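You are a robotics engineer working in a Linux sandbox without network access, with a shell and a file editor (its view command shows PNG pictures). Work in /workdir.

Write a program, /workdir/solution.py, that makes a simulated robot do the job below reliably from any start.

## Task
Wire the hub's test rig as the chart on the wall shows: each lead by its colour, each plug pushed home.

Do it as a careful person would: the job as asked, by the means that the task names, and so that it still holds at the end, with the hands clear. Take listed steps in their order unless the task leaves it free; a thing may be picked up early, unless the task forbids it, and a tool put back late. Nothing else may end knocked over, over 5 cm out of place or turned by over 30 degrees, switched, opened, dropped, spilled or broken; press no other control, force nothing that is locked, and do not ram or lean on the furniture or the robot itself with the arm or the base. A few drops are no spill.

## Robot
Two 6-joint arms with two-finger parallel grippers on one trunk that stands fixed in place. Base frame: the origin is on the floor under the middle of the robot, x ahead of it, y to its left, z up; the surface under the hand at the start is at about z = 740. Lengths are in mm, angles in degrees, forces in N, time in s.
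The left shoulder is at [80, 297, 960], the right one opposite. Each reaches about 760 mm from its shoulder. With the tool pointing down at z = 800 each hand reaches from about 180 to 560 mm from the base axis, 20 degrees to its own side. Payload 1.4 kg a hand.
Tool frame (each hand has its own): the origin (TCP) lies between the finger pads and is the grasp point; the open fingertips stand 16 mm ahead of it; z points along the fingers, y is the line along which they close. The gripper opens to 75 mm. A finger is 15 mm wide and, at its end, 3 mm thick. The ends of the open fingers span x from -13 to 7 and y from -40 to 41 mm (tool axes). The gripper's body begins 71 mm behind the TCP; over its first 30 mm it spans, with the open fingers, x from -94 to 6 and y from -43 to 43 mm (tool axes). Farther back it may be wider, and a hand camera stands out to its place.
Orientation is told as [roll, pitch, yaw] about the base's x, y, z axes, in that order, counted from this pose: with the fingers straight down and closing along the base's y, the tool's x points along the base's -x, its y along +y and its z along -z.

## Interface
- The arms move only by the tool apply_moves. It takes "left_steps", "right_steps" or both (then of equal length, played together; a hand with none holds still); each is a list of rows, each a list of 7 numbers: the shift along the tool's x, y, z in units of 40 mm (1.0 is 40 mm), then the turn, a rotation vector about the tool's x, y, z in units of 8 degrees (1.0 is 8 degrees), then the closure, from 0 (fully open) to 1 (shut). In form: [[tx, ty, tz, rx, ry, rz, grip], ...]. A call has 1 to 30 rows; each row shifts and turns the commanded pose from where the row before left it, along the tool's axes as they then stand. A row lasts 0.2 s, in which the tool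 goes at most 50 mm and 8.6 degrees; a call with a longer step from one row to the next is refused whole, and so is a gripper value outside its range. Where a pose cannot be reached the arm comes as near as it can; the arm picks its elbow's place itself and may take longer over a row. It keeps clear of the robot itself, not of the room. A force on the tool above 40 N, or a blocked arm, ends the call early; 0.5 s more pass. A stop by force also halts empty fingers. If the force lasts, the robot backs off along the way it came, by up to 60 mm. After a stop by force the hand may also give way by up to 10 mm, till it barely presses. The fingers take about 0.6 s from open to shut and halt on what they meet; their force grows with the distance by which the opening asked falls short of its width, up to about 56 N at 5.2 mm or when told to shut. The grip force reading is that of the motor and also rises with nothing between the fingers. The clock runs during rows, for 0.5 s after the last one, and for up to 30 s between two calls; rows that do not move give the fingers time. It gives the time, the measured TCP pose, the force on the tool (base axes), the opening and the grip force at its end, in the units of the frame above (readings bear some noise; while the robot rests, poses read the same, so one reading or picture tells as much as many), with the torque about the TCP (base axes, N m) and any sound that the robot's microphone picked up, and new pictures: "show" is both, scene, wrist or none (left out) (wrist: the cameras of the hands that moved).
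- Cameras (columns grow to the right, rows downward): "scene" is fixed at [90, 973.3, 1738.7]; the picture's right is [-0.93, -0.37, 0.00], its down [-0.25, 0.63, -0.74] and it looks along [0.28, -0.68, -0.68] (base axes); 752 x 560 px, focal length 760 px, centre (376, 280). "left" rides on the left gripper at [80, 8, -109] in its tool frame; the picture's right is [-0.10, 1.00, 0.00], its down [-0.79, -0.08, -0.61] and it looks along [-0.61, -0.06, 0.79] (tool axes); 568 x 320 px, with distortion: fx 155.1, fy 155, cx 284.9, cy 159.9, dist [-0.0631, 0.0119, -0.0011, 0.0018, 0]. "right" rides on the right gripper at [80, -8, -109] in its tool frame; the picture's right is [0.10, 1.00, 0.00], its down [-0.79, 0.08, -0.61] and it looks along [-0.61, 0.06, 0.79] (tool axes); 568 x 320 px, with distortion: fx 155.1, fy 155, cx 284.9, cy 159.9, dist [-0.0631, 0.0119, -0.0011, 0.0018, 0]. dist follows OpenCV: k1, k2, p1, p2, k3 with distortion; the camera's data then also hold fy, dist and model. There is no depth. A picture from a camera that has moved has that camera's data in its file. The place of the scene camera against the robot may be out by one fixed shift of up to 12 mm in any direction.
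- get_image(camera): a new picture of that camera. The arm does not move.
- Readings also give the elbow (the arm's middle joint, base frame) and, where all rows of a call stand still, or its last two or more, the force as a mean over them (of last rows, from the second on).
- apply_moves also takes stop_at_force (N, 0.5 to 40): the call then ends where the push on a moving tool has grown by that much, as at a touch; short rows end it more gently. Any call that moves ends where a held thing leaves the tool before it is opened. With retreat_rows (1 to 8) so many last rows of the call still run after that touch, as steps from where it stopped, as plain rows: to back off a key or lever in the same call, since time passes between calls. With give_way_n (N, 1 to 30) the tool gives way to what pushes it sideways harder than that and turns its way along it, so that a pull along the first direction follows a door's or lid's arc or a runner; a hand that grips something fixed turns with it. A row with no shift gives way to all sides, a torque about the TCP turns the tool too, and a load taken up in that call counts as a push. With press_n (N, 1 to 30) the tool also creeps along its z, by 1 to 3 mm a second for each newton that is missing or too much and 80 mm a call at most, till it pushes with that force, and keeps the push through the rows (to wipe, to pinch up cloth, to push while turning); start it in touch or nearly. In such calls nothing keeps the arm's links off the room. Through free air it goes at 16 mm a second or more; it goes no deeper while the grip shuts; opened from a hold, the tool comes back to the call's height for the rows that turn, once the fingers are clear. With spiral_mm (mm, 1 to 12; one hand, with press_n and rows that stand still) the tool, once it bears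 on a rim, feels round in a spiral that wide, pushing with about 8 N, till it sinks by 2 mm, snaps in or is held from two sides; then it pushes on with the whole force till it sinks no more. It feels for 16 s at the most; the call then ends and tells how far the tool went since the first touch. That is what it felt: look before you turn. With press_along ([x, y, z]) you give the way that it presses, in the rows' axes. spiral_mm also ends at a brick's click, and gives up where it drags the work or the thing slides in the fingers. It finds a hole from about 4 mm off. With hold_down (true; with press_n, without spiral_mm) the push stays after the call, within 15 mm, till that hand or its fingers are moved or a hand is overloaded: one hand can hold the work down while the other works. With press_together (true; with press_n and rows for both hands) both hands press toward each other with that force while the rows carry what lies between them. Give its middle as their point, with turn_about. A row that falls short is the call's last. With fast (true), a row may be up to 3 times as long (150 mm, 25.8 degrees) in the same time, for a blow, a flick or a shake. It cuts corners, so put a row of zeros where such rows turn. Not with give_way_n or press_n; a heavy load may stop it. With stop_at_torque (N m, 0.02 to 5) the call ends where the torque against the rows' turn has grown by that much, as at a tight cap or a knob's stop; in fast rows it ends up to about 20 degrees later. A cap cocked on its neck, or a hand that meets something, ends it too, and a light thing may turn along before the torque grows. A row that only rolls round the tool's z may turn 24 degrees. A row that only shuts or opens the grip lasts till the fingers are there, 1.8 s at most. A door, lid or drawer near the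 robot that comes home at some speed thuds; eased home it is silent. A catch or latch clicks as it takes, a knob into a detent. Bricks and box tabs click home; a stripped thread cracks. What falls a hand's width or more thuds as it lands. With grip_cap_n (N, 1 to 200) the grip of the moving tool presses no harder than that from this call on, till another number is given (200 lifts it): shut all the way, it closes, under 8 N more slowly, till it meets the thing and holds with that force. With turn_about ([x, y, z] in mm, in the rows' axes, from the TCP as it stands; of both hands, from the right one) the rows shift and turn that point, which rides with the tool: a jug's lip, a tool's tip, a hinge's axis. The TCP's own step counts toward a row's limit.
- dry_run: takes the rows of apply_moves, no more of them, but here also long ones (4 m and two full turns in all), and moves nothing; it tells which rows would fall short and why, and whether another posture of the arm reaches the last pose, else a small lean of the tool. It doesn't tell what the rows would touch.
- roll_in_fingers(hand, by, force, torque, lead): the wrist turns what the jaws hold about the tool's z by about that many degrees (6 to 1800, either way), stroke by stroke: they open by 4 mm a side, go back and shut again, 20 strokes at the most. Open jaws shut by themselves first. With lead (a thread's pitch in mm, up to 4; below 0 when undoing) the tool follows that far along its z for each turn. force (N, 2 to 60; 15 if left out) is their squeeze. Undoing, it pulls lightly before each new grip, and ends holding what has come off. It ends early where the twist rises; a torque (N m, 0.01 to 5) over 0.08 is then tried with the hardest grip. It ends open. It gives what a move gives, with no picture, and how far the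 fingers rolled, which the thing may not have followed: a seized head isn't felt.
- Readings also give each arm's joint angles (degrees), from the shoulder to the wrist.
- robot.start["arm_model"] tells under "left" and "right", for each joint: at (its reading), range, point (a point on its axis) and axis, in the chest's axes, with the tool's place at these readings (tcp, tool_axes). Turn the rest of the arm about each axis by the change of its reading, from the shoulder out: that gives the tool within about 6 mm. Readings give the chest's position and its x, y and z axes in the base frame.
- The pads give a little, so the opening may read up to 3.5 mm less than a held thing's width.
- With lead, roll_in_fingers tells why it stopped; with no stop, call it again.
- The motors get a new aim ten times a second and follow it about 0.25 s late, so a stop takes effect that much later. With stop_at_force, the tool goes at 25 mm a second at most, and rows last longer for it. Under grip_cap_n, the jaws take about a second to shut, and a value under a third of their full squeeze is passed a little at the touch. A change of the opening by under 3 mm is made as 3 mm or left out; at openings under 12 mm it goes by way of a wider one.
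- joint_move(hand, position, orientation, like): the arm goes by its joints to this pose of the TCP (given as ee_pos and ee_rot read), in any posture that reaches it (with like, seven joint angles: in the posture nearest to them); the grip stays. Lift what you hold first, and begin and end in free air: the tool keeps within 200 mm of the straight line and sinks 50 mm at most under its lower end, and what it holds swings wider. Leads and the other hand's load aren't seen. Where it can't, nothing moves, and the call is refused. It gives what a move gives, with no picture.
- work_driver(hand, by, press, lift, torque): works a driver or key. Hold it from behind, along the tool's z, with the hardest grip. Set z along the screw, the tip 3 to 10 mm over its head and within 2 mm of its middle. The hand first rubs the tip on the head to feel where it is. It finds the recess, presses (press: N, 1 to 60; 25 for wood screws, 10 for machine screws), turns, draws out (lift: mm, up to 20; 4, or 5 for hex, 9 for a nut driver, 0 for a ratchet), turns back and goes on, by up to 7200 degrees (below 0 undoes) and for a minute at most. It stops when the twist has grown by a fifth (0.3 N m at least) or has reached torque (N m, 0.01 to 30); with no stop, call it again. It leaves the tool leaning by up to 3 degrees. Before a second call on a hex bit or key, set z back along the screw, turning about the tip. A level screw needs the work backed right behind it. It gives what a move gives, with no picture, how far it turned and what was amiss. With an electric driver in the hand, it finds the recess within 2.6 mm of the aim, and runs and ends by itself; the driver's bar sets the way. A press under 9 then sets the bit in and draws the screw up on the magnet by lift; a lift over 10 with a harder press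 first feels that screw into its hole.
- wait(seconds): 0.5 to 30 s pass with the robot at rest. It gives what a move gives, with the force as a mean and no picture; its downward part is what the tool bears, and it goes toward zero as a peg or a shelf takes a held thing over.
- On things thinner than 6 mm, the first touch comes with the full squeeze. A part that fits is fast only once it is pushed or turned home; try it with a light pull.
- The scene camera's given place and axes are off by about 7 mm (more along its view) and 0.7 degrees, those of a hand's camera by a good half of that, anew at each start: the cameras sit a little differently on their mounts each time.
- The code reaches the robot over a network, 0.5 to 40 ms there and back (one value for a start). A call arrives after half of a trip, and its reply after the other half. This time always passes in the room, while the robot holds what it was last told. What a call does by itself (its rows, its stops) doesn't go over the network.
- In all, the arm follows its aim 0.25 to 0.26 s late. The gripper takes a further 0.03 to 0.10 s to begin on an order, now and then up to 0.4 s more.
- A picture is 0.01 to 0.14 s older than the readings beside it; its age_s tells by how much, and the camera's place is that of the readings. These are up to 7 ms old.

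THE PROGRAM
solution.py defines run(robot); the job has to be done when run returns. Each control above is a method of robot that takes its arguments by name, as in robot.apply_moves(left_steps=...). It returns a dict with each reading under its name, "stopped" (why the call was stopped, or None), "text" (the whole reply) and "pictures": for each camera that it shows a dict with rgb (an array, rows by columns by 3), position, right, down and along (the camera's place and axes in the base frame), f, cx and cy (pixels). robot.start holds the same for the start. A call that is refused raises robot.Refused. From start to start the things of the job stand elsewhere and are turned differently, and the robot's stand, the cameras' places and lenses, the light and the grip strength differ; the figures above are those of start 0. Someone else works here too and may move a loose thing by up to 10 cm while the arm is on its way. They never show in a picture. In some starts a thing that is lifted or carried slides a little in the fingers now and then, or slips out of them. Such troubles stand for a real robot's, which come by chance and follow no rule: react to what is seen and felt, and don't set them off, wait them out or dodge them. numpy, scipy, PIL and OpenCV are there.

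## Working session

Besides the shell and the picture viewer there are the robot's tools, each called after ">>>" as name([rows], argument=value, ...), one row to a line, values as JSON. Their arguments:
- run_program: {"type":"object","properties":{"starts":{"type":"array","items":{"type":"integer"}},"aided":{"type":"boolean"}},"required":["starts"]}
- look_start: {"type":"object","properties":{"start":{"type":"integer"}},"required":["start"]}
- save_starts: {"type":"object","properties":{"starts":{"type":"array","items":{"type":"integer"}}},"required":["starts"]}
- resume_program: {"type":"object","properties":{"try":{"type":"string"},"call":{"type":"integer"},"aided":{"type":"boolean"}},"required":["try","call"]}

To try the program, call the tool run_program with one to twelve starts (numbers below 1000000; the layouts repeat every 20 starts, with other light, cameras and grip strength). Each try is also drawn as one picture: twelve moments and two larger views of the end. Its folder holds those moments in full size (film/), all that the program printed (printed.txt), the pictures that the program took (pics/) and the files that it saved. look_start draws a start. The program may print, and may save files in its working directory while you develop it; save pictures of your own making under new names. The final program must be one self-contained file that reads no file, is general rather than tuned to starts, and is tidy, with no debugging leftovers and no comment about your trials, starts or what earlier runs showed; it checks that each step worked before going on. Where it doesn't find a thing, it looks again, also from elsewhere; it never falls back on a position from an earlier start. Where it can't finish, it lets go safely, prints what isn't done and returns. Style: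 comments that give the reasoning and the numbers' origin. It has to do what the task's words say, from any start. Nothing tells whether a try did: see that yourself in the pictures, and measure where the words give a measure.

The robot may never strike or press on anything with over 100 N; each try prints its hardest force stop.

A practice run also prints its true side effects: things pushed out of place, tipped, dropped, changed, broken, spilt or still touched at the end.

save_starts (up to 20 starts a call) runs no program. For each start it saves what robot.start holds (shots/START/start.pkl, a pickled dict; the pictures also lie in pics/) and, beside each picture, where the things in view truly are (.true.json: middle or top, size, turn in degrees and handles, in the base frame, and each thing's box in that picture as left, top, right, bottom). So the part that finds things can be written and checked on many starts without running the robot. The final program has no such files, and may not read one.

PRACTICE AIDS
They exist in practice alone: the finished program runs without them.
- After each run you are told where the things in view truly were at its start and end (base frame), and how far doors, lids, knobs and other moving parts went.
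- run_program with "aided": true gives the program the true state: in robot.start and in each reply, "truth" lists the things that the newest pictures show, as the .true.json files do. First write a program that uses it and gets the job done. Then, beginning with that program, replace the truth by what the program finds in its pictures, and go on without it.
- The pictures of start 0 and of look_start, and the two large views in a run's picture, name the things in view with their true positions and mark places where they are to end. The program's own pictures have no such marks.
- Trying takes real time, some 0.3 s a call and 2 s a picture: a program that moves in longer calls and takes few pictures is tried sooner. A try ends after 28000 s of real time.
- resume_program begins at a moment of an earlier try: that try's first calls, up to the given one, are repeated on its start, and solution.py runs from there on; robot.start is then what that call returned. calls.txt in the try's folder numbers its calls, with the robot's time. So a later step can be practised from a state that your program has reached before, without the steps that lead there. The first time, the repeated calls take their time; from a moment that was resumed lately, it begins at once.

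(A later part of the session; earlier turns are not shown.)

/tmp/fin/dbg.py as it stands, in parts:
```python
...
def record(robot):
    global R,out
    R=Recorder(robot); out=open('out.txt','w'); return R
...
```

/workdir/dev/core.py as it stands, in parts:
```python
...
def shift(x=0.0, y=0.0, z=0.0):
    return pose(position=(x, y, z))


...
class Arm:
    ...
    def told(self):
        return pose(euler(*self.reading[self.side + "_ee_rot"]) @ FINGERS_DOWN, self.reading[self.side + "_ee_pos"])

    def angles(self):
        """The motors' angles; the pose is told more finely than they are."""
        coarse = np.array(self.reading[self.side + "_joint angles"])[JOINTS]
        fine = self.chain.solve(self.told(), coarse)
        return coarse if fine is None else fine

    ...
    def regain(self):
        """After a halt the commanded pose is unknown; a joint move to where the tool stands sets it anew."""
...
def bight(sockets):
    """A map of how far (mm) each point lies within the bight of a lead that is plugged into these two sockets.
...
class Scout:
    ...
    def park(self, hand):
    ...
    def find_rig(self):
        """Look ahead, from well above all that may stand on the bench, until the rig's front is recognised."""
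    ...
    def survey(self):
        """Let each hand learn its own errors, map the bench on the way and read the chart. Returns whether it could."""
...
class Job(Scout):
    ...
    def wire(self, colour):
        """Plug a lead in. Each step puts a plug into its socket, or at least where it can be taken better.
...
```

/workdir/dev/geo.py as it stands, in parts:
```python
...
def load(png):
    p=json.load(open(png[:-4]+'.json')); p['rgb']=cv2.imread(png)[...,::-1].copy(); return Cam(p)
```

```bash
cd /workdir && sed -n 266,532p src/60_job.py
```

```text
        middle = shift(z=loose.raised) @ lying_at(loose.plug, *self.point)
        middle = middle @ nudge([0, 0, 0, np.clip(loose.roll, -most, most), 0, 0])
        return middle @ shift(z=under) @ grasp_of(loose.plug, self.lean, 0, self.reverse)


class Job(Scout):
    def __init__(self, robot):
        super().__init__(robot)
        self.bights = {}
        self.tried = []             # points where the fingers have come down without getting a plug's body
        self.on_top = []            # places where a plug was laid from above, so no cord lies over it
        self.staged = []            # places where a plug was laid to be taken again
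        self.failures = Counter()   # by socket: plugs that did not go home
        self.shifted = Counter()    # by pair of leads: how often the second was moved to make room for the first
        self.on_side = Counter()    # by socket: how often its plug was found lying on its side
        self.drooped = Counter()    # by socket: how often its plug seemed to hang half out
        self.firm = set()           # sockets whose plugs were pressed again, and left alone since

    # --- planning: the costs are judged weights, where 1 is about the trouble of moving a plug once more

    def hanging(self, colour, planned=False):
        """The bights of the other leads that are plugged in, and if `planned` of all that come before this one."""
        before = list(LEADS)[:list(LEADS).index(colour)] if planned else []
        maps = [bights for other, bights in self.bights.items()
                if other in before or other != colour and self.seated.intersection(self.chart[other])]
        return np.array(maps + [np.full_like(self.bights[colour], -99)])

    def taken_room(self, colour, planned=False):
        return self.hanging(colour, planned).max(0)

    def hanging_cords(self, colour):
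        """A map of where the other leads' cords should hang; they keep within about 12 mm of their bights' edges."""
        return ramp(np.abs(self.hanging(colour)).min(0), 14, 5)

    def best_grasp(self, hand, loose, direct, lifting=False):
        """The grasp that promises most. A plug under seated cords is better drawn out by its own than lifted."""
        clutter, own = loose.bench.clutter([loose]), loose.bench.whole(loose.colour)
        room, cords = self.taken_room(loose.colour), self.hanging_cords(loose.colour)
        free = any(apart(loose.place, place) < 35 for place in self.on_top)
        holds = [(behind(loose.place, -BODY), BODY)]
        holds += [(place, -38 - 6 * k) for k, place in enumerate(loose.cord)][1::2]
        options = []
        leans = (LEAN, 25, 10, -5) + (() if lifting else (-20,))   # the nearer the robot's stand, the less lean fits
        for (point, station), lean, reverse in itertools.product(holds, leans, (False, True)):
            grasp = Grasp(loose, point, station, lean, reverse)
            if abs((point[2] + 180 * reverse + 180) % 360 - 180) > 100:
                continue
            beside = grasp.width / 2 + np.arange(2.0, 8)
            fingers = grid(range(-10, 8), np.r_[beside, -beside])
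            cost = 0 if grasp.direct and direct else 0.9 + abs(lean - (20 if station == BODY else 12)) / 200
            cost += 4 * mean_at(clutter, point, fingers)[0]
            cost += 1.5 * mean_at(clutter, point, grid(range(-45, -10, 2), range(-16, 17, 2)))[0]
            cost += 1.2 * sum(apart(point, there) < 8 for there in self.tried)
            if lifting:   # the nearer to the cord's middle, the better the lead hangs
                cost += 1.3 + station / 150
            elif station != BODY:
                cost += 0.6 - station / 300
            if station != BODY:
                cost -= 0.5 * mean_at(own, point, grid([-4, 0, 4], [0]))[0]
            if not free:
                cost += 1.8 * ramp(mean_at(room, point, [(-10, 0)])[0], -6, 10)
                cost += 0.6 * mean_at(cords, point, fingers)[0]
            grasp.cost = cost
            options.append(grasp)
        for grasp in sorted(options, key=lambda option: option.cost):
            goal = grasp.tool(grasp.place)
            if hand.reaches(goal, shift(z=25) @ goal) and is_clear(goal, grasp.width + 12, self.seated):
                return grasp
        return None

    def choose_grasp(self, loose, direct):
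        """A hand and its best grasp, or None. If that is a poor one, more of the cord is looked at first."""
        first = self.hand_for(loose.socket, loose.place)
        for again in (False, True):
            for hand in (first, self.left if first is self.right else self.right):
                grasp = self.best_grasp(hand, loose, direct)
                if grasp:
                    break
            if again or grasp and grasp.cost < 1.5:
                return grasp and (hand, grasp)
            self.follow_cords(first, [loose])

    def follow_cords(self, hand, plugs):
        """Look at where the map of these plugs' cords ends, and trace them further."""
        end = behind(np.mean([loose.cord[-1] for loose in plugs], 0) * [1, 1, len(plugs) == 1], 30 * len(plugs))
        plugs[0].bench.add(self.hover(hand, max(end[0], -250), end[1], (0,), 'search'))
        for loose in plugs:
            loose.cord = trace(loose.bench.whole(loose.colour), loose.place)

    def staging_costs(self, hand, loose):
        """Places for a plug that is to go in next, with their costs: free, turned to the rig and towards its socket."""
        here, mouth = loose.place, mouth_of(loose.socket)
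        stride = 70 if hand.reaches(mouth @ grasp_of(loose.plug)) else 130   # else the other hand has to get it
        wanted = here[1] + np.clip(mouth[1, 3] - here[1], -stride, stride)
        places = grid(range(-65, -205, -15), wanted + np.arange(-96, 97, 12),
                      {np.clip(here[2], -most, most) for most in (20, 55, 85, 180)})
        costs = np.abs(places - [-85, wanted, 0]) @ [1 / 200, 1 / 150, 1 / 60]
        costs += 0.4 * ramp(intrusion(self.taken_room(loose.colour), loose.plug, places), -5, 15)
        costs += 1.5 * mean_at(self.hanging_cords(loose.colour), places, grid(range(-70, 9, 3), (-10, 0, 10)))
        costs += 0.4 * sum(np.hypot(*(places - there)[:, :2].T) < 30 for there in self.tried + self.staged)
        return places, costs + self.crowding(loose.bench.clutter([loose]), loose, places)

    def waiting_costs(self, loose, both):
        """Places for a plug that has to wait out of the way; with `both`, there must be room for its mate beside it."""
        _, y, yaw = loose.place
        places = grid(range(-50, -222, -7), y + np.arange(-112, 113, 7), [np.clip(yaw, -35, 35)])
        room, plugs = self.taken_room(loose.colour, True), [loose, loose.mate] if both else [loose]
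        clutter = loose.bench.clutter(plugs)
        costs = np.abs(places - loose.place) @ [1 / 400, 1 / 200, 0]
        for plug in plugs:
            its = places + [0, 33 * np.sign(plug.place[1] - loose.place[1]), 0]
            costs += np.maximum(intrusion(room, plug.plug, its) + 6, 0) / 8
            costs += self.crowding(clutter, plug, its, cord=4, uncrossed=plug is loose)
        if loose.mate and not both:   # or the two might end on either side of a bight
            costs += 1.5 * ramp(np.abs(places[:, 1] - loose.mate.place[1]), 55, 110)
        return places, costs

    def drawing_costs(self, grasp):
        """Places to which a plug can be drawn along its cord, with their costs: best out from under all others."""
        loose, ways = grasp.loose, grid(range(20, 170, 10), range(-45, 46, 15))
        angles = np.arctan2(*(grasp.point - grasp.place)[1::-1]) + np.radians(ways[:, 1])
        places = grasp.place + ways[:, :1] * np.c_[np.cos(angles), np.sin(angles), 0 * angles]
        costs = np.abs(ways) @ [1 / 250, 1 / 90]
        costs += np.maximum(intrusion(self.taken_room(loose.colour, True), loose.plug, places) + 10, 0) / 20
        costs += 2 * ramp(self.active.rig[0, 3] + places[:, 0], 320, 270)   # nearer the robot, no hand can take it
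        return places, costs + self.crowding(loose.bench.clutter([loose]), loose, places, cord=0) / 2

    def landing_costs(self, grasp, plugs):
        """Places for the held lead's plug when the lead is laid down as it lay, with their costs for both plugs."""
        loose = grasp.loose
        middle = np.mean([mouth_of(name)[1, 3] for name in self.chart[loose.colour]])
        skew = np.degrees(np.angle(sum(np.exp(1j * np.radians(plug.place[2])) for plug in plugs)))
        yaws = grasp.place[2] - skew * np.array([1, 0.5, 0])
        places = grid(range(-70, -215, -10), middle + np.arange(-160, 161, 8), yaws)
        room, clutter, costs = self.taken_room(loose.colour, True), loose.bench.clutter(plugs), 0
        for plug in plugs:
            its = moved(plug.place, grasp.place, places)
            costs += np.abs(its - [-110, middle, 0]) @ [1 / 300, 1 / 400, 1 / 200]
            costs += np.clip(intrusion(room, plug.plug, its) + 15, 0, 40) / 30
            costs += self.crowding(clutter, plug, its, cord=1, uncrossed=False)
        return places, costs

    @staticmethod
    def crowding(clutter, loose, places, cord=1.5, uncrossed=True):
        """The cost of lying on other leads, beyond the plug's mate (which would twist the cord) or off the bench."""
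        costs = 4 * mean_at(clutter, places, grid(range(-36, 9, 2), range(-18, 19, 2)))
        costs += cord * mean_at(clutter, places, grid(range(-100, -36, 3), range(-8, 9, 2)))
        if loose.mate and uncrossed:
            mate = loose.mate.place[1]
            costs += 1.5 * ramp((places[:, 1] - mate) * np.sign(loose.place[1] - mate), 26, 10)
        return costs + 99 * (np.abs(places[:, 1] + 353) > 378)   # the bench reaches from y = 46 to -752

    def best_place(self, hand, grasp, places, costs, roll, haste):
        """The cheapest place in reach, and the tool's pose there. `haste` is what a direct grasp next is worth."""
        best, least = None, 50
        for k in np.argsort(costs):
            if costs[k] > least:
                break
            direct = lying_at(grasp.loose.plug, *places[k]) @ grasp_of(plug_for(grasp.loose.socket))
            cost = costs[k] + haste * (not any(each.reaches(direct) for each in (self.left, self.right)))
            for lean in np.arange(grasp.lean, min(grasp.lean, -5) - 1, -15) if cost < least else []:
                goal = grasp.tool(places[k], lean, roll)
                if hand.reaches(goal, shift(z=22) @ goal) and is_clear(goal, 28, self.seated):
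                    best, least = (places[k], goal), cost
                    break
        return best

    # --- doing

    def close_on(self, hand, grasp):
        """Come down and shut the fingers. Returns whether they hold what they were meant to."""
        loose, goal, by_body = grasp.loose, grasp.tool(grasp.place), grasp.station == BODY
        self.use(hand)
        if not by_body:   # only fingers that bear on the bench get below a cord's middle
            view = hand.take(shift(z=-2) @ goal, grasp.width + 12, grasp.height + loose.raised + 2, 4.2)
        elif (loose.askew or grasp.direct and self.failures[loose.socket] % 2) and hand.reaches(grasp.askew()):
            view = hand.take(goal, grasp.width + 9, grasp.height + 2, 4, grasp.askew())
        else:
            view = hand.take(goal, grasp.width + 12, grasp.height + loose.raised, 5)
        # The width between the fingers tells the plug's kind better than the pictures do. A cord reads under 4 mm.
        felt = [(socket, plug) for socket in [loose.socket] + self.empty_sockets(loose.colour)
                for plug in postures(socket) if by_body and view and hand.holds(plug)]
        log('shut', view is not None, hand.gap(), view and view.tool[2, 3] - goal[2, 3])   #DBG
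        if by_body and view and not felt and 0 < hand.gap() - plug_for(loose.socket).reads < 2.6:
            # Unless another cord is caught too, the plug is rolled half way and held across its corners.
            if abs(loose.roll) > 10 or mean_at(loose.bench.clutter([loose]), grasp.point, AROUND)[0] < 0.03:
                felt = [(loose.socket, plug) for plug in postures(loose.socket)[1:]]
            log('CORNERS', len(felt))   #DBG
        if felt:
            loose.socket, loose.plug = felt[0]
            grasp.held = held_at(view, shift(*view.dragged) @ lying_at(loose.plug, *loose.place))
            grasp.direct &= view.tool[2, 3] - goal[2, 3] < 2.2 and loose.plug is plug_for(loose.socket)
            return True
        self.tried.append(grasp.point)
        if by_body and view and hand.gap() < 3:
            self.phantoms.append(loose.place)
        if by_body or not view or hand.gap() > 4:
            hand.let_go(max(grasp.width, hand.gap()))
            return False
        return True

    def pick_up(self, loose, direct):
        """Take hold of a plug and slide it out from under other leads. Returns the hand and its grasp, or None."""
        loose.examine()
        hand, grasp = self.choose_grasp(loose, direct) or (None, None)
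        if not grasp:
            log('NO GRASP')   #DBG
            self.phantoms.append(loose.place)
            return None
        log('GRASP', hand.side, (grasp.station, grasp.lean, grasp.reverse), grasp.cost, 'askew' * loose.askew)   #DBG
        if not self.close_on(hand, grasp):
            return None
        place = behind(loose.place, self.overlap(loose) if grasp.station == BODY else 0)
        place = place if hand.reaches(shift(8) @ grasp.tool(place)) else loose.place
        front = max(behind(place, -10)[0], grasp.point[0] + place[0] - loose.place[0])
        hand.move(shift(min(0, -46 - front), 0, 6) @ grasp.tool(place), step=20)   # seated plugs reach to x = -38
        return hand, grasp

    def overlap(self, loose):
        """How far a plug has to slide back before it is lifted, lest its front take another cord along."""
        cords = self.hanging_cords(loose.colour)
        if mean_at(cords, loose.place, grid(range(-52, -30, 3), (-10, 10)))[0] > 0.4:   # the fingers would catch one
            return 0
        front = grid(range(-8, 14, 2), range(-14, 15, 2))
        lying, hanging = (mean_at(each, loose.place, front)[0] for each in (loose.bench.clutter([loose]), cords))
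        return 22 if lying > 0.08 or hanging > 0.4 else 0

    def set_aside(self, hand, grasp, places, costs, lifted=False, haste=0.7):
        """Lay the held plug down in the best of these places; one that lay on its side is rolled over."""
        loose, rolls, room = grasp.loose, (0,), self.taken_room(grasp.loose.colour)
        if grasp.station == BODY and loose.plug is not plug_for(loose.socket):
            self.on_side[loose.socket] += 1
            roll = ROLL * (-1) ** self.on_side[loose.socket]   # which way the cord lets it lie flat is not known
            if self.seated.intersection(self.chart[loose.colour]) and not grasp.reverse:
                roll, lifted = self.wring(hand, loose), True
            rolls = (roll, 0.7 * roll, 0)
        elif grasp.station != BODY and (grasp.station < -62 or intrusion(room, loose.plug, grasp.place)[0] > 5):
            (places, costs), haste = self.drawing_costs(grasp), 0.2
        found = next(filter(None, (self.best_place(hand, grasp, places, costs, roll, haste) for roll in rolls)), None)
        place, goal = found or (grasp.place, grasp.tool(grasp.place))
        # Sliding keeps the lead flat and draws it out from under others, but the fingers must not meet any.
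        way = np.linspace(grasp.point, np.r_[carry(goal, [0, 0, 16])[:2], grasp.point[2]], 12)
        low = not lifted and View.sample(room, on_map(way, grid([0], [-9, 9]))).max() < 0
        log('ASIDE', place, low, found is not None)   #DBG
        hand.lay_down(goal, low)
        self.staged.append(place)
        self.on_top += [] if low or grasp.station != BODY else [place]
        self.expected[loose.colour] = [place] + ([loose.mate.place] if loose.mate else [])

    def wring(self, hand, loose):
        """Carry the held plug in an arc over its seated mate and back. Returns the roll that goes the same way.

        A twist that has set in the cord holds the plug on its side, and brings it back from any roll
        of the wrist. The arc twists the cord by some 300 degrees, of which it keeps about a quarter turn.
        """
        (mate,) = self.seated.intersection(self.chart[loose.colour])
        y = mouth_of(mate)[1, 3]
        radius = cord_length(self.chart[loose.colour]) - 48   # a slacker cord would throw a loop
        side, way = np.sign(mouth_of(loose.socket)[1, 3] - y), []
        for angle, yaw in ((25, 0), (55, 0), (90, 10), (120, 40), (145, 65), (158, 70)):
            bend = (-110, y + side * radius * np.cos(np.radians(angle)), radius * np.sin(np.radians(angle)))
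            tool = pose(euler(yaw=-side * yaw), bend) @ shift(50) @ grasp_of(loose.plug)   # it bends behind the cone
            way += [tool for tool in [hand.aloft(tool, tool[2, 3])] if tool is not None]
        hand.move(shift(z=50) @ hand.tool(hand.bound_for), *way, step=35)
        hand.go()
        log('WRING', len(way), (hand.command - hand.told())[:3, 3], hand.gap(), truth(loose.colour))   #DBG
        hand.move(*way[::-1], step=35)
```

```bash
cd /workdir && cat src/30_arm.py src/05_debug.py; sed -n 150,170p runs/038_start151/calls.txt | cut -c1-200
```

```text
# ------------------------------------------------------------------ the arms

JOINTS = [0, 1, 3, 4, 5, 6]   # of the seven angles that are told, the third is a dummy

# A finger's cross sections in the tool frame, measured from its outline in the
# hand cameras: z, x of its far edge, x of its near edge, thickness at each.
FINGER = [(16, -7.2, 6.2, 2.5, 3.1), (-13, -27.3, 7.6, 4.0, 7.4), (-35, -40.1, 7.6, 8.0, 16.5),
          (-71, -94.0, 7.6, 10.0, 30.0)]


def finger_pieces(gap, sections=3):
    """Both fingers as convex pieces of eight corners each."""
    pieces = []
    for side in (1, -1):
        rings = [[(far, side * (gap / 2 + 0.7), z), (near, side * (gap / 2 + 0.7), z),
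                  (near, side * (gap / 2 + thick), z), (far, side * (gap / 2 + thin), z)]
                 for z, far, near, thin, thick in FINGER[:sections]]
        pieces += [np.array(a + b) for a, b in zip(rings, rings[1:])]
    return pieces


def finger_outline(view, gap, mount):
    """Points on the fingers' outline (tool frame) and its outward direction in the picture."""
    points, outward = [], []
    for piece in finger_pieces(gap):
        pixels = view.project(piece, mount)
        hull = cv2.convexHull(pixels.astype(np.float32), returnPoints=False)[:, 0]
        for a, b in zip(hull, np.roll(hull, -1)):
            if piece[a, 2] != piece[b, 2] or piece[a, 2] == FINGER[0][0]:   # no cut between two pieces
                along = pixels[b] - pixels[a]
                count = max(1, int(np.linalg.norm(along) / 3))
                points += [piece[a] + (piece[b] - piece[a]) * (k + 0.5) / count for k in range(count)]
                outward += [np.array([along[1], -along[0]]) / np.linalg.norm(along)] * count
    return np.array(points), np.array(outward)


class Chain:
    """An arm's kinematics as the motors see it, in the base frame."""

    def __init__(self, start, side):
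        model = start["arm_model"][side]
        chest = pose(np.array(start["chest axes"], float).T, start["chest position"])
        self.zero = np.array(model["at"])[JOINTS]
        self.limits = np.array(model["range"])[JOINTS]
        self.points = carry(chest, np.array(model["point"])[JOINTS])
        axes = np.array(model["axis"])[JOINTS] @ chest[:3, :3].T
        self.axes = axes / np.linalg.norm(axes, axis=1, keepdims=True)
        self.tool = chest @ pose(Rotation.from_matrix(np.array(model["tool_axes"]).T).as_matrix(), model["tcp"])

    def links(self, q):
        """The tool's pose, each joint's axis and a point on that."""
        T, axes, points = np.eye(4), [], []
        for axis, point, angle in zip(self.axes, self.points, q - self.zero):
            axes.append(T[:3, :3] @ axis)
            points.append(carry(T, point))
            R = turn(axis * angle)
            T = T @ pose(R, point - R @ point)
        return T @ self.tool, np.array(axes), np.array(points)

    def forward(self, q):
        """The tool's pose, and its Jacobian in mm and degrees for each degree."""
        T, axes, points = self.links(q)
        return T, np.vstack([np.radians(np.cross(axes, T[:3, 3] - points)).T, axes.T])

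    def solve(self, goal, q):
        """Joint angles near q that put the tool at goal, or None."""
        q = np.array(q, float)
        for _ in range(40):
            T, J = self.forward(q)
            error = np.r_[goal[:3, 3] - T[:3, 3], turn_of(goal[:3, :3] @ T[:3, :3].T)]
            if np.abs(error).max() < 0.01:
                return q
            step = np.linalg.lstsq(J, error, rcond=None)[0]
            q += step / max(1, np.abs(step).max() / 15)
        return None


class Arm:
    """One arm with its hand camera. Poses going in and out are true poses in the rig frame.

    The motors' readings are off by some degrees, so a Kalman filter keeps
    estimating 18 numbers from each picture of the rig: the joints' offsets,
    the camera's seat on the hand and the rig's place before the robot.
    """

    # How far a joint's command must lead it before it moves (measured on slow sweeps).
    LAG = np.array([0.3, 0.85, 0.45, 0.7, 0.4, 0.4])
    # The joints are springs: 80 and, in the wrist, 10 N m to the radian (from force readings against their lag).
    STIFFNESS = np.array([80e3, 80e3, 80e3, 10e3, 10e3, 10e3])
    WRIST_PITCH = np.eye(6)[3]

    def __init__(self, robot, side, finder, rig):
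        self.robot, self.side, self.finder = robot, side, finder
        self.chain = Chain(robot.start, side)
        self.reading = robot.start
        self.command = self.told()
        self.opening = 75.0
        self.heard = ""
        self.rows = []
        self.bound_for = self.angles()
        self.seat = inverse(self.told()) @ View(robot.start["pictures"][side]).told
        self.rig = rig
        self.state = np.zeros(18)
        # The errors to expect: degrees at the six joints, then mm and degrees of the camera's seat and of the rig.
        self.doubt = np.diag(np.r_[1, 1, 1, 3, 1, 4, 4, 4, 4, 0.4, 0.4, 0.4, 15, 15, 8, 0.3, 0.3, 1] ** 2)
        self.last_look = self.angles()

    # --- where the hand is

    def told(self):
        return pose(euler(*self.reading[self.side + "_ee_rot"]) @ FINGERS_DOWN, self.reading[self.side + "_ee_pos"])

    def angles(self):
        """The motors' angles; the pose is told more finely than they are."""
        coarse = np.array(self.reading[self.side + "_joint angles"])[JOINTS]
        fine = self.chain.solve(self.told(), coarse)
        return coarse if fine is None else fine

    def tool(self, q=None, state=None):
        q = self.angles() if q is None else q
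        state = self.state if state is None else state
        return inverse(self.rig @ nudge(state[12:])) @ self.chain.forward(q + state[:6])[0]

    def mount(self, state=None):
        return self.seat @ nudge((self.state if state is None else state)[6:12])

    def rig_pose(self):
        return self.rig @ nudge(self.state[12:])

    def angles_for(self, goal, near=None):
        near = self.chain.zero * [0, 1, 1, 1, 1, 0] if near is None else near
        q = self.chain.solve(self.rig_pose() @ goal, near + self.state[:6])
        return None if q is None else q - self.state[:6]

    def reaches(self, *goals):
        """Whether the arm takes all these poses with room to spare in its joints, to its stand and to the boxes."""
        for goal in goals:
            # By dry_run, the stand bars the camera within 190 mm, and the fingers within 230 or, leaning back, 180.
            places = carry(self.rig_pose() @ goal, [self.seat[:3, 3], (0, 0, 0)])
            if np.any((places[:, 0] < (203, 195 if goal[0, 2] < -0.2 else 240)) & (places[:, 2] < 880)):
                return False
            q = self.angles_for(goal)
            if q is None or np.any(q < self.chain.limits[:, 0] + [5, 5, 30, 5, 5, 5]):   # nor with a straight elbow
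                return False
            if np.any(q > self.chain.limits[:, 1] - 5):
                return False
            _, axes, points = self.chain.links(q + self.state[:6])
            x, _, z = carry(inverse(self.rig_pose()), points[4] - 75 * axes[4])   # the motor that juts from the wrist
            if x > -20 and z < 104:   # it is 25 mm in radius, and the tallest boxes reach to 79
                return False
        return True

    def rates(self, q, point):
        """How a point of the tool moves with each joint, in mm to the degree."""
        here = carry(self.tool(q), point)
        return np.transpose([(carry(self.tool(q + 0.01 * e), point) - here) / 0.01 for e in np.eye(6)])

    def lead(self, q, point, force):
        """How far each joint's command must lead it to press with this force at a point of the tool."""
        return np.degrees(np.degrees(self.rates(q, point).T @ np.array(force, float)) / self.STIFFNESS)

    def gap(self):
        return self.reading[self.side + "_opening"]

    def force(self):
        return np.array(self.reading.get(self.side + "_mean force", self.reading[self.side + "_wrist_force"]))

    def look(self, tag=''):
        """End the moves, take a picture and learn from it. Its `fixed` tells whether the rig was seen."""
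        self.go()
        view = View(self.robot.get_image(camera=self.side)["pictures"][self.side])
        q = self.angles()
        # Play and sag in the joints change with every move, the more the longer it is.
        wander = 0.1 + 0.008 * np.minimum(np.abs(q - self.last_look), 30)
        self.doubt[:6, :6] += np.diag(wander ** 2)
        self.last_look = q
        for _ in range(2):
            guess = self.tool(q) @ self.mount()
            H = np.transpose([nudge_of(inverse(guess) @ self.tool(q, x) @ self.mount(x)) / 0.01
                              for x in self.state + 0.01 * np.eye(18)])
            expected = H @ self.doubt @ H.T
            view.T = guess
            information = self.finder.locate(view, expected)
            view.fixed = information is not None
            if not view.fixed:
                break
            correction = nudge_of(inverse(guess) @ view.T)
            linear = np.abs(correction[3:]).max() < 1   # a longer step has to be taken again from where it ends
            self.learn(H, correction, information if linear else np.zeros((6, 6)))
            if linear:
                break
        view.tool = view.T @ inverse(self.mount())
        view.gap = self.gap()
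        note(self, view, tag)   #DBG
        return view

    def learn(self, H, correction, information):
        """Kalman update: a fit with this information has moved H @ state by `correction`."""
        expected = H @ self.doubt @ H.T
        gain = self.doubt @ H.T @ np.linalg.inv(expected)
        self.state = self.state + gain @ correction
        doubt = self.doubt - gain @ (expected - np.linalg.inv(np.linalg.inv(expected) + information)) @ gain.T
        self.doubt = (doubt + doubt.T) / 2

    def find_fingers(self, groups):
        """Learn the camera's seat from the fingers' outline. Each group holds views with one opening.

        The fingers are darker than nearly all that passes behind them, so the
        brightest value of each pixel leaves them alone on a light ground.
        """
        view = groups[0][0]
        images = [blur(np.max([v.grey for v in group], 0), 0.7) for group in groups]
        gaps = [group[0].gap for group in groups]
        H = np.eye(18)[6:12]
        whiten = np.linalg.inv(np.linalg.cholesky(H @ self.doubt @ H.T))
        start = self.mount()

        def contrast(offset):
            total = 0.0
            for image, (points, outward) in zip(images, outlines):
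                pixels = view.project(points, start @ nudge(offset))[None]
                total += (view.sample(image, pixels + 1.5 * outward) - view.sample(image, pixels - 1.5 * outward)).sum()
            return total

        outlines = [finger_outline(view, gap, start) for gap in gaps]
        span = np.arange(-12.0, 12.1, 1.5)   # three times the error that the robot's description gives
        x = max(grid(span, span, (-7, 0, 7), [0], [0], [0]), key=contrast)
        for reach in (4, 3, 2, 2):
            steps = np.arange(-reach, reach + 0.01, 0.25)
            edges = []
            for image, gap in zip(images, gaps):
                points, outward = finger_outline(view, gap, start @ nudge(x))
                pixels = view.project(points, start @ nudge(x))
                profile = view.sample(image, pixels[:, None] + outward[:, None] * steps[:, None])
                rise = np.gradient(cv2.GaussianBlur(profile, (9, 1), 2), axis=1)
                edges.append((points, outward, pixels + outward * steps[rise.argmax(1), None]))
            points, outward, pixels = (np.concatenate(part) for part in zip(*edges))

            def misfit(x):
                return np.r_[((view.project(points, start @ nudge(x)) - pixels) * outward).sum(1) / 0.5, whiten @ x]

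            fit = least_squares(misfit, x, loss="soft_l1")
            x = fit.x
        if np.median(np.abs(fit.fun[:-6])) > 1:
            return False
        self.learn(H, x, fit.jac[:-6].T @ fit.jac[:-6])
        return True

    # --- moving: rows are gathered, and played by go() or look()

    def send(self, posture, step=45.0):
        """Add rows, of at most `step` mm and 8 degrees, that take the motors' command to this posture."""
        goal = self.chain.forward(posture)[0]
        way, spin = goal[:3, 3] - self.command[:3, 3], turn_of(inverse(self.command) @ goal)
        count = int(max(1, np.ceil(np.linalg.norm(way) / step), np.ceil(np.linalg.norm(spin) / 8)))
        for k in range(count):
            axes = self.command[:3, :3] @ turn(spin * k / count)
            self.rows.append([*(axes.T @ way / count / 40), *(spin / count / 8), 1 - self.opening / 75])
        self.command = goal

    def pause(self, rows=1):
        self.rows += [[0.0] * 6 + [1 - self.opening / 75]] * rows

    def grip(self, opening):
        self.opening = opening
        self.pause(2)

    def move(self, *goals, step=45.0, lag=LAG):
        """Go through these poses, leading each joint by its lag."""
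        for goal in goals:
            q, aim = self.bound_for, self.angles_for(goal)
            if aim is None:
                continue
            aim = np.clip(aim, *(self.chain.limits + [4, -4]).T)
            if abs(aim[5] - q[5]) > 90:   # the shorter way round might run into the wrist's stop
                halfway = pose(self.tool((q + aim) / 2)[:3, :3], (self.tool(q)[:3, 3] + goal[:3, 3]) / 2)
                between = self.angles_for(halfway, (q + aim) / 2)
                self.send((q + aim) / 2 if between is None else between, step)
            self.send(aim + lag * np.clip((aim - q) / 0.3, -1, 1), step)
            self.bound_for = aim

    def travel(self, goal, height=32.0, step=45.0):
        """Go to a pose by way of a height that clears the plugs and their cords, unless it is close at hand."""
        ends = (self.tool(self.bound_for), goal)
        if np.abs(nudge_of(inverse(ends[0]) @ goal)).max() > 13:
            self.move(*[shift(z=height - T[2, 3]) @ T for T in ends if T[2, 3] < height - 8], step=step)
        self.move(goal, step=step)

    def go(self, **options):
        """Play the rows. Returns whether all of them ran."""
        rows, self.rows = np.array(self.rows).tolist(), []
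        whole = True
        while rows and whole:
            self.reading = self.robot.apply_moves(**{self.side + "_steps": rows[:30]}, **options)
            self.heard += self.reading.get("heard", "")
            rows = rows[30:]
            whole = not self.reading["stopped"] and "out of reach" not in self.reading["text"]
        if not whole:
            log("halt", self.side, odd(self.reading))   #DBG
            self.regain()
        self.bound_for = self.angles()
        return whole

    def regain(self):
        """After a halt the commanded pose is unknown; a joint move to where the tool stands sets it anew."""
        self.command = self.told()
        try:
            self.reading = self.robot.joint_move(hand=self.side, position=self.reading[self.side + "_ee_pos"],
                                                 orientation=self.reading[self.side + "_ee_rot"],
                                                 like=self.reading[self.side + "_joint angles"])
        except self.robot.Refused as refusal:
            print("The %s arm goes on from its measured pose: %s" % (self.side, refusal))

    def commanded(self):
        q = self.chain.solve(self.command, self.angles())
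        return self.angles() if q is None else q

    def held_back(self):
        """Whether something keeps the tool from its command; by itself it stays under 12 mm from it sideways."""
        return np.linalg.norm((self.command - self.told())[:2, 3]) > 22

    def strain(self):
        """How far the command leads the wrist's joints beyond their friction, as it must against a taut cord."""
        lead = self.commanded() - self.angles()
        return (lead - np.clip(lead, -self.LAG, self.LAG)) * [0, 0, 0, 1, 1, 1]


import sys; sys.path.insert(0,'/workdir/dev')   #DBG
from dbg import log, note, odd, record, truth, layout   #DBG
150 166.7 s apply_moves
151 168.6 s apply_moves
152 169.9 s apply_moves
153 171.4 s apply_moves
154 174.0 s apply_moves
155 175.7 s apply_moves
156 175.7 s get_image
157 176.9 s apply_moves
158 181.7 s apply_moves
159 181.7 s get_image
160 183.3 s apply_moves
161 183.3 s get_image
162 185.6 s apply_moves
163 185.6 s get_image
164 189.0 s apply_moves
165 189.0 s get_image
166 190.9 s apply_moves
167 190.9 s get_image
168 194.7 s apply_moves
169 194.7 s get_image
170 196.6 s apply_moves
```

>>> save_starts(starts=[151])

```text
shots/151: start.pkl, pics/000_scene.true.json, pics/000_right.true.json, pics/000_left.true.json
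```

```bash
cd /workdir && cat dev/dbg.py dev/build.sh && cat src/50_hand.py
```

```text
import pickle, numpy as np, time
np.set_printoptions(precision=2,suppress=True,linewidth=200)
R=None; out=None
def fmt(x):
    if isinstance(x,(float,np.floating)): return '%.2f'%x
    if isinstance(x,(list,tuple)): return '('+' '.join(map(fmt,x))+')'
    return str(x)
def log(*a):
    if out: print(R.n,*map(fmt,a),file=out,flush=True)
def odd(r): return [l for l in r['text'].split('\n') if not l.startswith(('left_','right_','chest','time','left j','right j','stops so'))]
def dump(x): pickle.dump(x,R.f); R.f.flush()
def note(a,v,tag):
    dump(dict(n=R.n,tag=tag,side=a.side,T=v.T,tool=v.tool,fixed=v.fixed,marks=getattr(v,'landmarks',0),state=a.state.copy(),gap=v.gap,mount=a.mount(),rig=a.rig_pose(),q=a.angles(),truth=R.truth))
def truth(word):
    return [(t['name'].split()[1],t['centre'],t['yaw']+90,t.get('tilt')) for t in (R.truth or []) if word in t['name'] and 'plug' in t['name']]
class Recorder:
    def __init__(s,robot):
        s._r=robot; s.start=robot.start; s.Refused=robot.Refused; s.n=0; s.truth=robot.start.get('truth'); s.f=open('notes.pkl','wb')
    def __getattr__(s,name):
        def f(**kw):
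            s.n+=1; r=getattr(s._r,name)(**kw)
            if r.get('truth'): s.truth=r['truth']
            if r.get('heard'): log('SOUND',name,repr(r['heard']))
            return r
        return f
def record(robot):
    global R,out
    R=Recorder(robot); out=open('out.txt','w'); return R
def layout(robot):
    key=lambda s: np.r_[s['left_ee_pos'],s['right_ee_pos']]
    d=[np.linalg.norm(key(pickle.load(open(f'/workdir/shots/{k}/start.pkl','rb')))-key(robot.start)) for k in range(20)]
    log('layout',int(np.argmin(d)),min(d)); return int(np.argmin(d))
#!/bin/bash
cd /workdir; cat src/[0-9]*.py > dev/core.py; cp dev/core.py solution.py
# ------------------------------------------------------------ handling a plug

LEAN = 40.0     # leaning so far, the gripper's body clears the tall boxes and its camera the bench
BODY = -13.2    # where the fingertips' middle takes a plug: on its body, 7 mm clear of the box when it is home
FACE = -1.8     # where a tip that misses its socket comes to rest
CAPTURE = 1.2   # a socket's chamfer takes a tip that lands this far off
ALOFT = 70.0    # an empty hand travels so high, as a cord may stand up in a loop
DIP = 1.2       # a push lifts a plug's nose by about this angle, so it starts that much down
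PUSHES = (22, 22, 22, 23, 24, 26)   # in newtons; a catch snaps at up to 20
ROCK = 6.5      # a plug jams that is pitched half as many degrees off its socket


def grasp_of(plug, lean=LEAN, station=BODY, reverse=False):
    """The tool's pose in the frame of a lying plug: fingertips on the bench, `station` mm along the plug."""
    sin, cos = np.sin(np.radians(lean)), np.cos(np.radians(lean))
    tool = leaning([-16 * sin, 0, 16 * cos + max(6.2 * sin, -7.2 * sin) - plug.body[2] / 2], lean)
    return pose(euler(yaw=180 * reverse), (station, 0, 0)) @ tool


def hand_points(gap):
    """Points all over the fingers, the gripper's body and its camera, in the tool frame."""
    pieces = finger_pieces(gap, 4) + finger_pieces(0, 3)
    pieces.append(np.array([(x, y, z) for z in (-71, -101) for x in (-94, 6) for y in (-43, 43)], float))
    pieces.append(np.array([(x, y, z) for z in (-100, -140) for x in (60, 105) for y in (-25, 25)], float))
    parts = np.linspace(0, 1, 7)[:, None, None, None]
    return np.concatenate([(parts * p + (1 - parts) * p[:, None]).reshape(-1, 3) for p in pieces])


def is_clear(tool, gap, seated):
    """Whether the hand can come straight down to this pose without meeting the boxes or the seated plugs."""
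    x, y, z = carry(tool, hand_points(gap)).T
    for left, right, _, top, *_ in FRONTS:
        if np.any((x > -3.5) & (-y > left - 4) & (-y < right + 4) & (z < top + 5)):
            return False
    for s, kind in (SOCKETS[name] for name in seated):
        half = np.where(x > -29, PLUGS[kind].body[1] / 2 + 2, 4.5)
        if np.any((x > -42) & (np.abs(y + s) < half) & (z < 7)):
            return False
    return True


def held_at(view, T):
    """The pose in the tool frame of a plug that lay at T: the jaws have centred and squared it."""
    seen = inverse(view.tool) @ T
    return pose(turn([0, np.degrees(np.arctan2(-seen[2, 0], seen[0, 0])), 0]), (seen[0, 3], 0.3, seen[2, 3]))


def from_hand(view):
    """The same picture with its camera's pose in the tool frame."""
    seen = copy.copy(view)
    seen.T, seen.tool = inverse(view.tool) @ view.T, np.eye(4)
    return seen


class Hole:
    """What is known of where a socket lies as seen from the held plug: a chance for each offset (y, z).

    `risen` is how far above its reckoned place a picture shows the tip. That
    is an illusion more often than not, but the plug may have slid in the fingers.
    """

    def __init__(self, risen):
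        self.offsets = grid(np.arange(-3, 3.01, 0.25), np.arange(-5, 5.01, 0.25))
        self.untried = np.ones(len(self.offsets))
        self.risen = risen
        self.expect(FACE)

    def expect(self, face):
        """A tip that meets the face early is farther from the camera than was thought, and so lower."""
        self.face, self.chances = np.clip(face, -5, 0.5), 0
        early = max(0, FACE - 0.5 - self.face)
        for weight, height, spread in ((1, 0, 0.6), (0.3 * ramp(abs(self.risen), 1, 2), -self.risen, 0.9)):
            off = (self.offsets - (0, height + 0.5 * early)) / (0.5, spread + 0.3 * early)
            self.chances = self.chances + weight * self.untried * (1 + (off ** 2).sum(1) / 4) ** -3

    def taken(self, landing):
        return 0.92 / (1 + np.exp((np.abs(self.offsets - landing).max(1) - CAPTURE) / 0.15))

    def chance(self, landing):
        return self.chances @ self.taken(landing) / self.chances.sum()

    def best(self):
        return max(self.offsets, key=self.chance)

    def missed(self, landing):
        self.untried *= 1 - self.taken(landing)


class Hand(Arm):
    """An arm that can take a plug, push it into a socket or lay it down."""

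    overshoot = 0.0   # how far beyond its stance the tool has to be sent; learnt as it goes
    pull = np.zeros(6)   # the strain of the held plug's cord on the joints

    def come_over(self, goal, height):
        """Bring the shut fingers over a thing of this height, which is to be taken at `goal`. Returns a picture.

        Friction in the first joint varies, and may leave the hand 5 mm to one
        side. The lead at which a joint has stuck shows how much it needs here.
        """
        above, self.opening = shift(z=height + 14) @ goal, 2
        self.travel(above, ALOFT)
        for again in range(3):
            if again:
                self.move(above, lag=np.clip(np.abs(self.commanded() - self.angles()) + 0.1, self.LAG, 1.0))
            view = self.look('above')
            log('over', (inverse(above) @ view.tool)[:3, 3], self.commanded() - self.angles())   #DBG
            if abs((inverse(above) @ view.tool)[1, 3]) < 1.4:
                break
        return view

    def take(self, goal, opening, height, leeway=2.2, askew=None):
        """Come down on a thing of this height and shut the fingers; they open only just above it, to part cords.

        Returns a picture, or None if they stay more than `leeway` too high.
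        A plug that does not lie flat is met at the pose `askew`, held lightly
        and pressed flat; the picture's `dragged` tells how far that moved it.
        """
        stop = goal if askew is None else askew
        self.pull = np.zeros(6)
        self.come_over(stop, height)
        self.move(shift(z=height + 4) @ stop, step=12)
        self.grip(opening)
        for depth in (1.0, 3.5):
            self.move(shift(z=-depth) @ stop, step=3.5)
            met = self.look('down').tool
            log('down', nudge_of(inverse(stop) @ met)[3:], met[:3, 3] - stop[:3, 3], self.force())   #DBG
            if met[2, 3] - stop[2, 3] < 1.0:
                break
        if met[2, 3] - stop[2, 3] > leeway:
            return None
        self.grip(0)
        if askew is not None:
            self.pause(4)
            self.go(grip_cap_n=3)
            log('light', self.gap())   #DBG
            q = self.angles_for(goal)
            self.move(goal, step=4)
            self.send(q + self.lead(q, [0, 0, 16], (0, 0, -10)), 15)
            self.pause(2)
            self.send(q + self.lead(q, [0, 0, 16], (0, 0, -1)), 45)
            self.go()
            self.pause(2)
            self.go(grip_cap_n=200)
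        view = self.look('shut')
        view.dragged = (carry(view.tool, [0, 0, 14]) - carry(met, [0, 0, 14])) * [1, 1, 0] * (askew is not None)
        return view

    def holds(self, plug):
        return abs(self.gap() - plug.reads) < 0.85

    def let_go(self, width):
        """Open the fingers a little and draw them out upwards."""
        self.grip(width + 8)
        here = self.tool(self.bound_for)
        self.move(here @ shift(z=-12), step=12)
        self.move(shift(z=20) @ here @ shift(z=-25))

    def lay_down(self, goal, low=False):
        """Take what is held to this pose of the tool, or as near as the hand can come down."""
        width = self.gap()
        goal = shift(z=max(0.5, BENCH - 1 - carry(goal, hand_points(width + 12))[:, 2].min())) @ goal
        self.travel(shift(z=12) @ goal, goal[2, 3] + 14 if low else 32, step=20 if low else 30)
        self.look('lay')
        self.move(goal, step=5)
        self.go()
        self.let_go(width + 4)

    def aloft(self, tool, z):
        """This pose of the tool raised to height z, and tilted as far as the wrist needs that there; or None."""
        tilts = (pose(turn([0, -tilt, 0]) @ tool[:3, :3], (*tool[:2, 3], z)) for tilt in (0, 15, 30, 45, 60))
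        return next(filter(self.reaches, tilts), None)

    def hoist(self, over, drop):
        """Lift the held lead, which will hang `drop` deep, clear of all, and let its end down under the pose `over`.

        It leaves the bench slowly, so that it swings little. It comes down
        slowly, so that the bench stops the swing where that is lowest.
        """
        here, touch = self.tool(self.bound_for), BENCH + drop
        for tool, z, step in ((here, touch - 100, 25), (here, touch + 20, 10), (here, touch + 110, 20),
                              (over, touch + 110, 20), (over, touch + 30, 20), (over, touch - 25, 6)):
            goal = self.aloft(tool, z)
            if goal is not None:
                self.move(goal, step=step)
                self.go()

    def landing(self, q, tip, x):
        """The posture in which a swing of the wrist alone brings the tip to the plane x, and where it meets it."""
        for _ in range(3):
            q = q + self.WRIST_PITCH * (x - carry(self.tool(q), tip)[0]) / self.rates(q, tip)[0, 3]
        return q, carry(self.tool(q), tip)

    def stand_off(self, target, tip):
        """Come down to 6 mm before `target`, so that a swing of the wrist will land the tool there.

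        The shoulder sticks and slips by millimetres, so it makes one steady
        move, repeated if it ends too far out. The rest is left to aim().
        """
        spot = carry(target, tip)
        stance = self.tool(self.landing(self.angles_for(target), tip, spot[0] - 6)[0])
        for again in range(3):
            if again:
                self.move(stance @ shift(z=-14))
            self.move(stance @ shift(z=self.overshoot - 5), step=15)
            self.move(stance @ shift(z=self.overshoot), step=3)
            view = self.look('standoff')
            short = carry(inverse(view.tool), stance[:3, 3])[2]
            self.overshoot += 0.5 * np.clip(short, -2, 2)
            log('short', short, self.overshoot)   #DBG
            if abs(short) < 1.3:
                break
        return view

    def aim(self, spot, tip):
        """Step the elbow and the wrist's yaw until the swing lands on the spot. Returns the miss that is left."""
        for k in range(7):
            q = self.angles()
            touch, lands = self.landing(q, tip, spot[0])
            miss, rates = spot - lands, self.rates(touch, tip)
            log('miss', miss[1:])   #DBG
            if np.abs(miss).max() < 0.35 + 0.1 * k or k == 6:
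                break
            step = np.r_[0, 0, np.linalg.solve(rates[:, 2:5], miss), 0]
            if abs(step[2]) > 3:   # more would tilt the plug by as many degrees
                break
            if abs(step[2]) < 0.45:
                step = np.r_[0, 0, 0, 0, np.linalg.solve(rates[:2, 3:5], miss[:2])[1], 0]
            else:
                step[3] += (self.landing(touch, tip, spot[0] - 6)[0] - q)[3]
            command = self.commanded()
            moved = np.abs(step) > 0.08
            # A joint that has stuck needs a little more lead than it has now.
            lead = np.sign(step) * np.maximum(0.8 * self.LAG, np.sign(step) * (command - q) + 0.06)
            if k == 0 or np.any(self.strain() * step < 0):
                lead = np.sign(step) * 0.8 * self.LAG + self.strain()
            command[moved] = (q + 0.85 * step + lead)[moved]
            self.send(command, 5)
            self.go()
        return miss

    def pressing(self, q, tip, force):
        """The command that, in posture q, pushes the tip ahead with this force, friction overcome."""
        ahead = self.angles_for(shift(1) @ self.tool(q), q) - q
        friction = self.LAG * np.clip(ahead / 0.03, -1, 1) * np.clip(force / 8, -1, 1)
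        return q + self.lead(q, tip, (force, 0, -0.07 * force)) + friction + self.pull

    def feel(self, tip, mouth, tag):
        """End the moves and see where the held plug's tip has got to, counted from the socket's mouth."""
        view = self.look(tag)
        log(tag, carry(inverse(mouth) @ view.tool, tip), 'rot', turn_of(view.tool @ inverse(leaning([0, 0, 0], LEAN))), 'F', self.force(), self.gap(), self.heard)   #DBG
        return carry(inverse(mouth) @ view.tool, tip)

    def bring(self, plug, held, mouth):
        """Carry the held plug before a socket. Returns whether it is still held, and no cord holds the hand back."""
        self.travel(shift(FACE - plug.tip[0] - 16, 0, 20) @ mouth @ inverse(held), step=35)
        self.look('far')
        return self.holds(plug) and not self.held_back()

    def plug_in(self, plug, held, mouth):
        """Find the socket with the held plug and push it home. `held` is the plug's pose in the tool frame."""
        def target(offset=(0, 0), x=FACE):
            return mouth @ nudge([x, *offset, 0, DIP, 0]) @ shift(-plug.tip[0]) @ inverse(held)

        self.heard = ""
        view = self.stand_off(target(), carry(held, [plug.tip[0], 0, 0]))
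        seen = fit_plug([from_hand(view)], plug, held, near(held, [2, 0.5, 2.5, 0.5, 5, 1]))[0]
        slid = nudge_of(inverse(held) @ seen)
        log('slid', slid, carry(inverse(held) @ seen, [plug.tip[0], 0, 0])[2])   #DBG
        if abs(slid[4]) > 14 or abs(slid[2]) > 4 or not self.holds(plug):
            return False
        # The camera looks along the plug, so it is trusted most with what lies across its view.
        held = held @ nudge(slid * [0, 0.6, 0.2, 0, 0.2, 0.5])
        tip = carry(held, [plug.tip[0], 0, 0])
        hole = Hole(carry(inverse(held) @ seen, [plug.tip[0], 0, 0])[2])
        for attempt in range(7):
            offset, face = hole.best(), hole.face
            spot = carry(mouth, [face + 0.2, *offset])
            if np.abs(self.aim(spot, tip)).max() > 1.0:
                self.move(self.tool() @ shift(z=-14))
                self.stand_off(target(offset, face), tip)
                self.aim(spot, tip)
            # The touch: the wrist swings on until it would press with 2.5 N.
            start, command = self.angles(), self.commanded()
            touch = self.landing(start, tip, face)[0]
            self.pull = self.strain()
            command[3:] = (touch + self.pull)[3:]
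            command[3] += self.lead(touch, tip, (2.5, 0, 0))[3] + self.LAG[3] * np.sign(touch[3] - start[3])
            log('pull', self.pull[3:])   #DBG
            self.send(command, 5)
            first = self.feel(tip, mouth, 'touch')
            if not -6 < first[0] < 2.5:
                return False
            if hole.chance(first[1:]) > 0.35 * hole.chance(offset) or attempt and first[0] > face + 0.5:
                # A push of 12 N leaves a tip that the chamfer has taken about a millimetre deeper.
                self.send(self.pressing(self.angles(), tip, 12), 22)
                self.pause()
                self.send(command, 45)
                second = self.feel(tip, mouth, 'probe')
                if second[0] - first[0] > 0.55 or second[0] > 0.8:
                    return self.push_home(plug, held, mouth)
                hole.missed(second[1:])
                hole.expect(second[0])
            else:
                hole.expect(first[0] + 0.1)
            q = self.angles()
            back = self.landing(q, tip, first[0] - 6)[0]
            self.send(back + self.pull + self.LAG * np.sign(back - q), 6)
            self.look('back')
        return False

    def shove(self, tip, spot, orientations, force):
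        """Push the tip towards a spot with this force, while the tool turns about it through these orientations.

        The command runs some 200 mm ahead of the soft arm for that. It comes
        back within the same call, or the arm would be taken to be blocked.
        """
        postures = [self.angles_for(pose(axes, spot - axes @ tip), self.angles()) for axes in orientations]
        self.send(self.pressing(postures[0], tip, force), 25 if len(postures) == 1 else 45)
        if len(postures) == 1:
            self.pause(2)
        else:
            self.send(self.pressing(postures[1], tip, force), 7)
        self.send(self.pressing(postures[-1], tip, 1.5), 45)
        return self.go()

    def push_home(self, plug, held, mouth, pushes=PUSHES):
        """Push until the catch snaps. Returns whether it did.

        The plug's pitch in the fingers is not well known, so all pushes but the
        first rock it, farther and farther to the side that lets it in deeper.
        """
        tip, home = carry(held, [plug.tip[0], 0, 0]), mouth @ inverse(held)
        first = place = carry(inverse(mouth) @ self.tool(), tip)
        # A plug that enters with the hand too high hangs nose down in the fingers, by 2 degrees to the millimetre.
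        droop = 2 * (first[2] - np.clip(first[2], -0.7, 0.7))
        side, rocked, sweep = 1 if droop < 0 else -1, Counter(), np.zeros(1)
        for count, force in enumerate(pushes):
            spot = carry(mouth, place + [0.6 * (plug.tip[0] - place[0]), 0, 0])
            pitches = np.clip(DIP - droop + sweep, -20, 12)   # beyond these the hand meets the bench or the boxes
            steady = self.shove(tip, spot, [turn([0, pitch, 0]) @ home[:3, :3] for pitch in pitches], force)
            before, place = place, self.feel(tip, mouth, 'push')
            if "snap" in self.heard:
                if count or not steady:   # a plug that is not square snaps up to 3 mm short of home
                    self.shove(tip, carry(mouth, place + [2, 0, 0]), [self.tool()[:3, :3]], force)
                    log('last')   #DBG
                return True
            skidded = np.abs(place - first)[1:].max() > 3 or place[0] < first[0] - 1.5
            given_way = place[0] > plug.tip[0] + 3.5   # in the fingers, which would meet the box next
            if skidded or given_way or count > 1 and place[0] < first[0] + 0.5:
                break
            if count and place[0] < before[0] + 0.7:
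                side = -side
            sweep = side * ROCK * (rocked[side] + np.arange(2))
            rocked[side] += 1
        return False

    def withdraw(self):
        """Draw the held plug out of its socket, pulling no harder than it takes. Returns whether it came."""
        q, back = self.angles(), shift(-28) @ self.tool()
        for force in (6, 11, 16, 22):
            self.send(self.pressing(q, np.zeros(3), -force), 15)
            self.bound_for = q
            self.move(back, step=25)
            self.go()
            log('withdraw', force, self.tool()[:3, 3] - back[:3, 3], self.gap(), self.heard)   #DBG
            if self.tool()[0, 3] < back[0, 3] + 14:
                return True
        return False
```

```bash
cd /workdir && cat > dev/res_stand.py <<'EOF'

def run(robot):
    now = robot.start
    robot = record(robot)
    robot.start = pickle.load(open('/workdir/shots/151/start.pkl', 'rb'))
    J = Job(robot)
    now = robot.wait(seconds=0.5)
    for h in (J.left, J.right):
        h.reading = now; h.last_look = h.bound_for = h.angles(); h.command = h.told(); h.opening = 10
        h.regain()
    J.right.rig = J.left.rig = shift(490, 350, 788)
    J.active = J.right
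    J.seated = {"hub 1", "tester C"}
    J.park(J.right); J.active = J.left
    try:
        print(J.find_rig(), J.survey())
        J.bights = {c: bight(s) for c, s in J.chart.items()}
        J.expected['green'] = [np.array([-212., -494, 0]), np.array([-206., -541, 0])]
        J.wire('green')
        print(J.seated)
    except Exception:
        import traceback; print(traceback.format_exc()[-600:])
    J.park(J.active)
EOF
bash dev/build.sh && cd dev && cat core.py res_base.py res_stand.py > ../solution.py; grep -n "RIG" ../runs/037_start131/out.txt | head -2; grep -n "BENCH_HEIGHT\|^BENCH" ../src/*.py | head
```

```text
1:3 RIG left (360 60 930) 32 [492.22 280.77 787.4 ]
../src/20_rig.py:6:BENCH_HEIGHT = 740.0   # over the floor, as the robot's description gives it
../src/20_rig.py:7:BENCH = -47.4   # the bench top lies this far under the row of sockets
../src/60_job.py:99:                    self.left.rig = self.right.rig = shift(*(view.told - view.T)[:2, 3], BENCH_HEIGHT - BENCH)
```

```bash
cd /workdir && sed -i 's/shift(490, 350, 788)/shift(492, 281, 787.4)/' dev/res_stand.py && cd dev && cat core.py res_base.py res_stand.py > ../solution.py
```

```text
(no output)
```

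>>> resume_program(try="038_start151", call=159, aided=true)

```text
start 151: the program ran to its end; ended at 686 s after 382 calls; force stops 0; side effects: none; picture: runs/041_start151/film.png
truly, at the start (base frame, mm): black test lead middle [293.0, 185.0, 744.0]; black round plug middle [360.0, 253.0, 745.0], turned 141.0 degrees; black round plug middle [367.0, 235.0, 746.0], turned 117.0 degrees; orange test lead middle [271.0, 156.0, 743.0]; orange network plug middle [357.0, 184.0, 746.0], turned -89.0 degrees; orange network plug middle [373.0, 156.0, 746.0], turned -84.0 degrees; grey test lead middle [297.0, 80.0, 742.0]; grey wide plug middle [404.0, 106.0, 744.0], turned -87.0 degrees; grey narrow plug middle [405.0, 66.0, 743.0], turned -87.0 degrees; white test lead middle [322.0, 9.0, 742.0]; white round plug middle [418.0, 9.0, 745.0], turned -102.0 degrees; white round plug middle [409.0, -30.0, 745.0], turned -102.0 degrees; green test lead middle [250.0, -135.0, 743.0]; green wide plug middle [344.0, -77.0, 744.0], turned -69.0 degrees; green narrow plug middle [357.0, -114.0, 743.0], turned -69.0 degrees; red test lead middle [261.0, -150.0, 744.0]
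truly, at the end (base frame, mm): black test lead middle [293.0, 185.0, 744.0]; black round plug middle [360.0, 253.0, 745.0], turned 141.0 degrees; black round plug middle [367.0, 235.0, 746.0], turned 117.0 degrees; orange test lead middle [271.0, 156.0, 743.0]; orange network plug middle [357.0, 184.0, 746.0], turned -89.0 degrees; orange network plug middle [373.0, 156.0, 746.0], turned -84.0 degrees; grey test lead middle [297.0, 80.0, 742.0]; grey wide plug middle [404.0, 106.0, 744.0], turned -87.0 degrees; grey narrow plug middle [405.0, 66.0, 743.0], turned -87.0 degrees; white test lead middle [322.0, 9.0, 742.0]; white round plug middle [418.0, 9.0, 745.0], turned -102.0 degrees; white round plug middle [409.0, -30.0, 745.0], turned -102.0 degrees; green test lead middle [300.0, -199.0, 757.0]; green wide plug middle [359.0, -126.0, 749.0], turned -96.0 degrees; green narrow plug middle [412.0, -234.0, 747.0], turned -127.0 degrees; red test lead middle [393.0, -198.0, 765.0]
True True
{'hub 1', 'tester C'}
```

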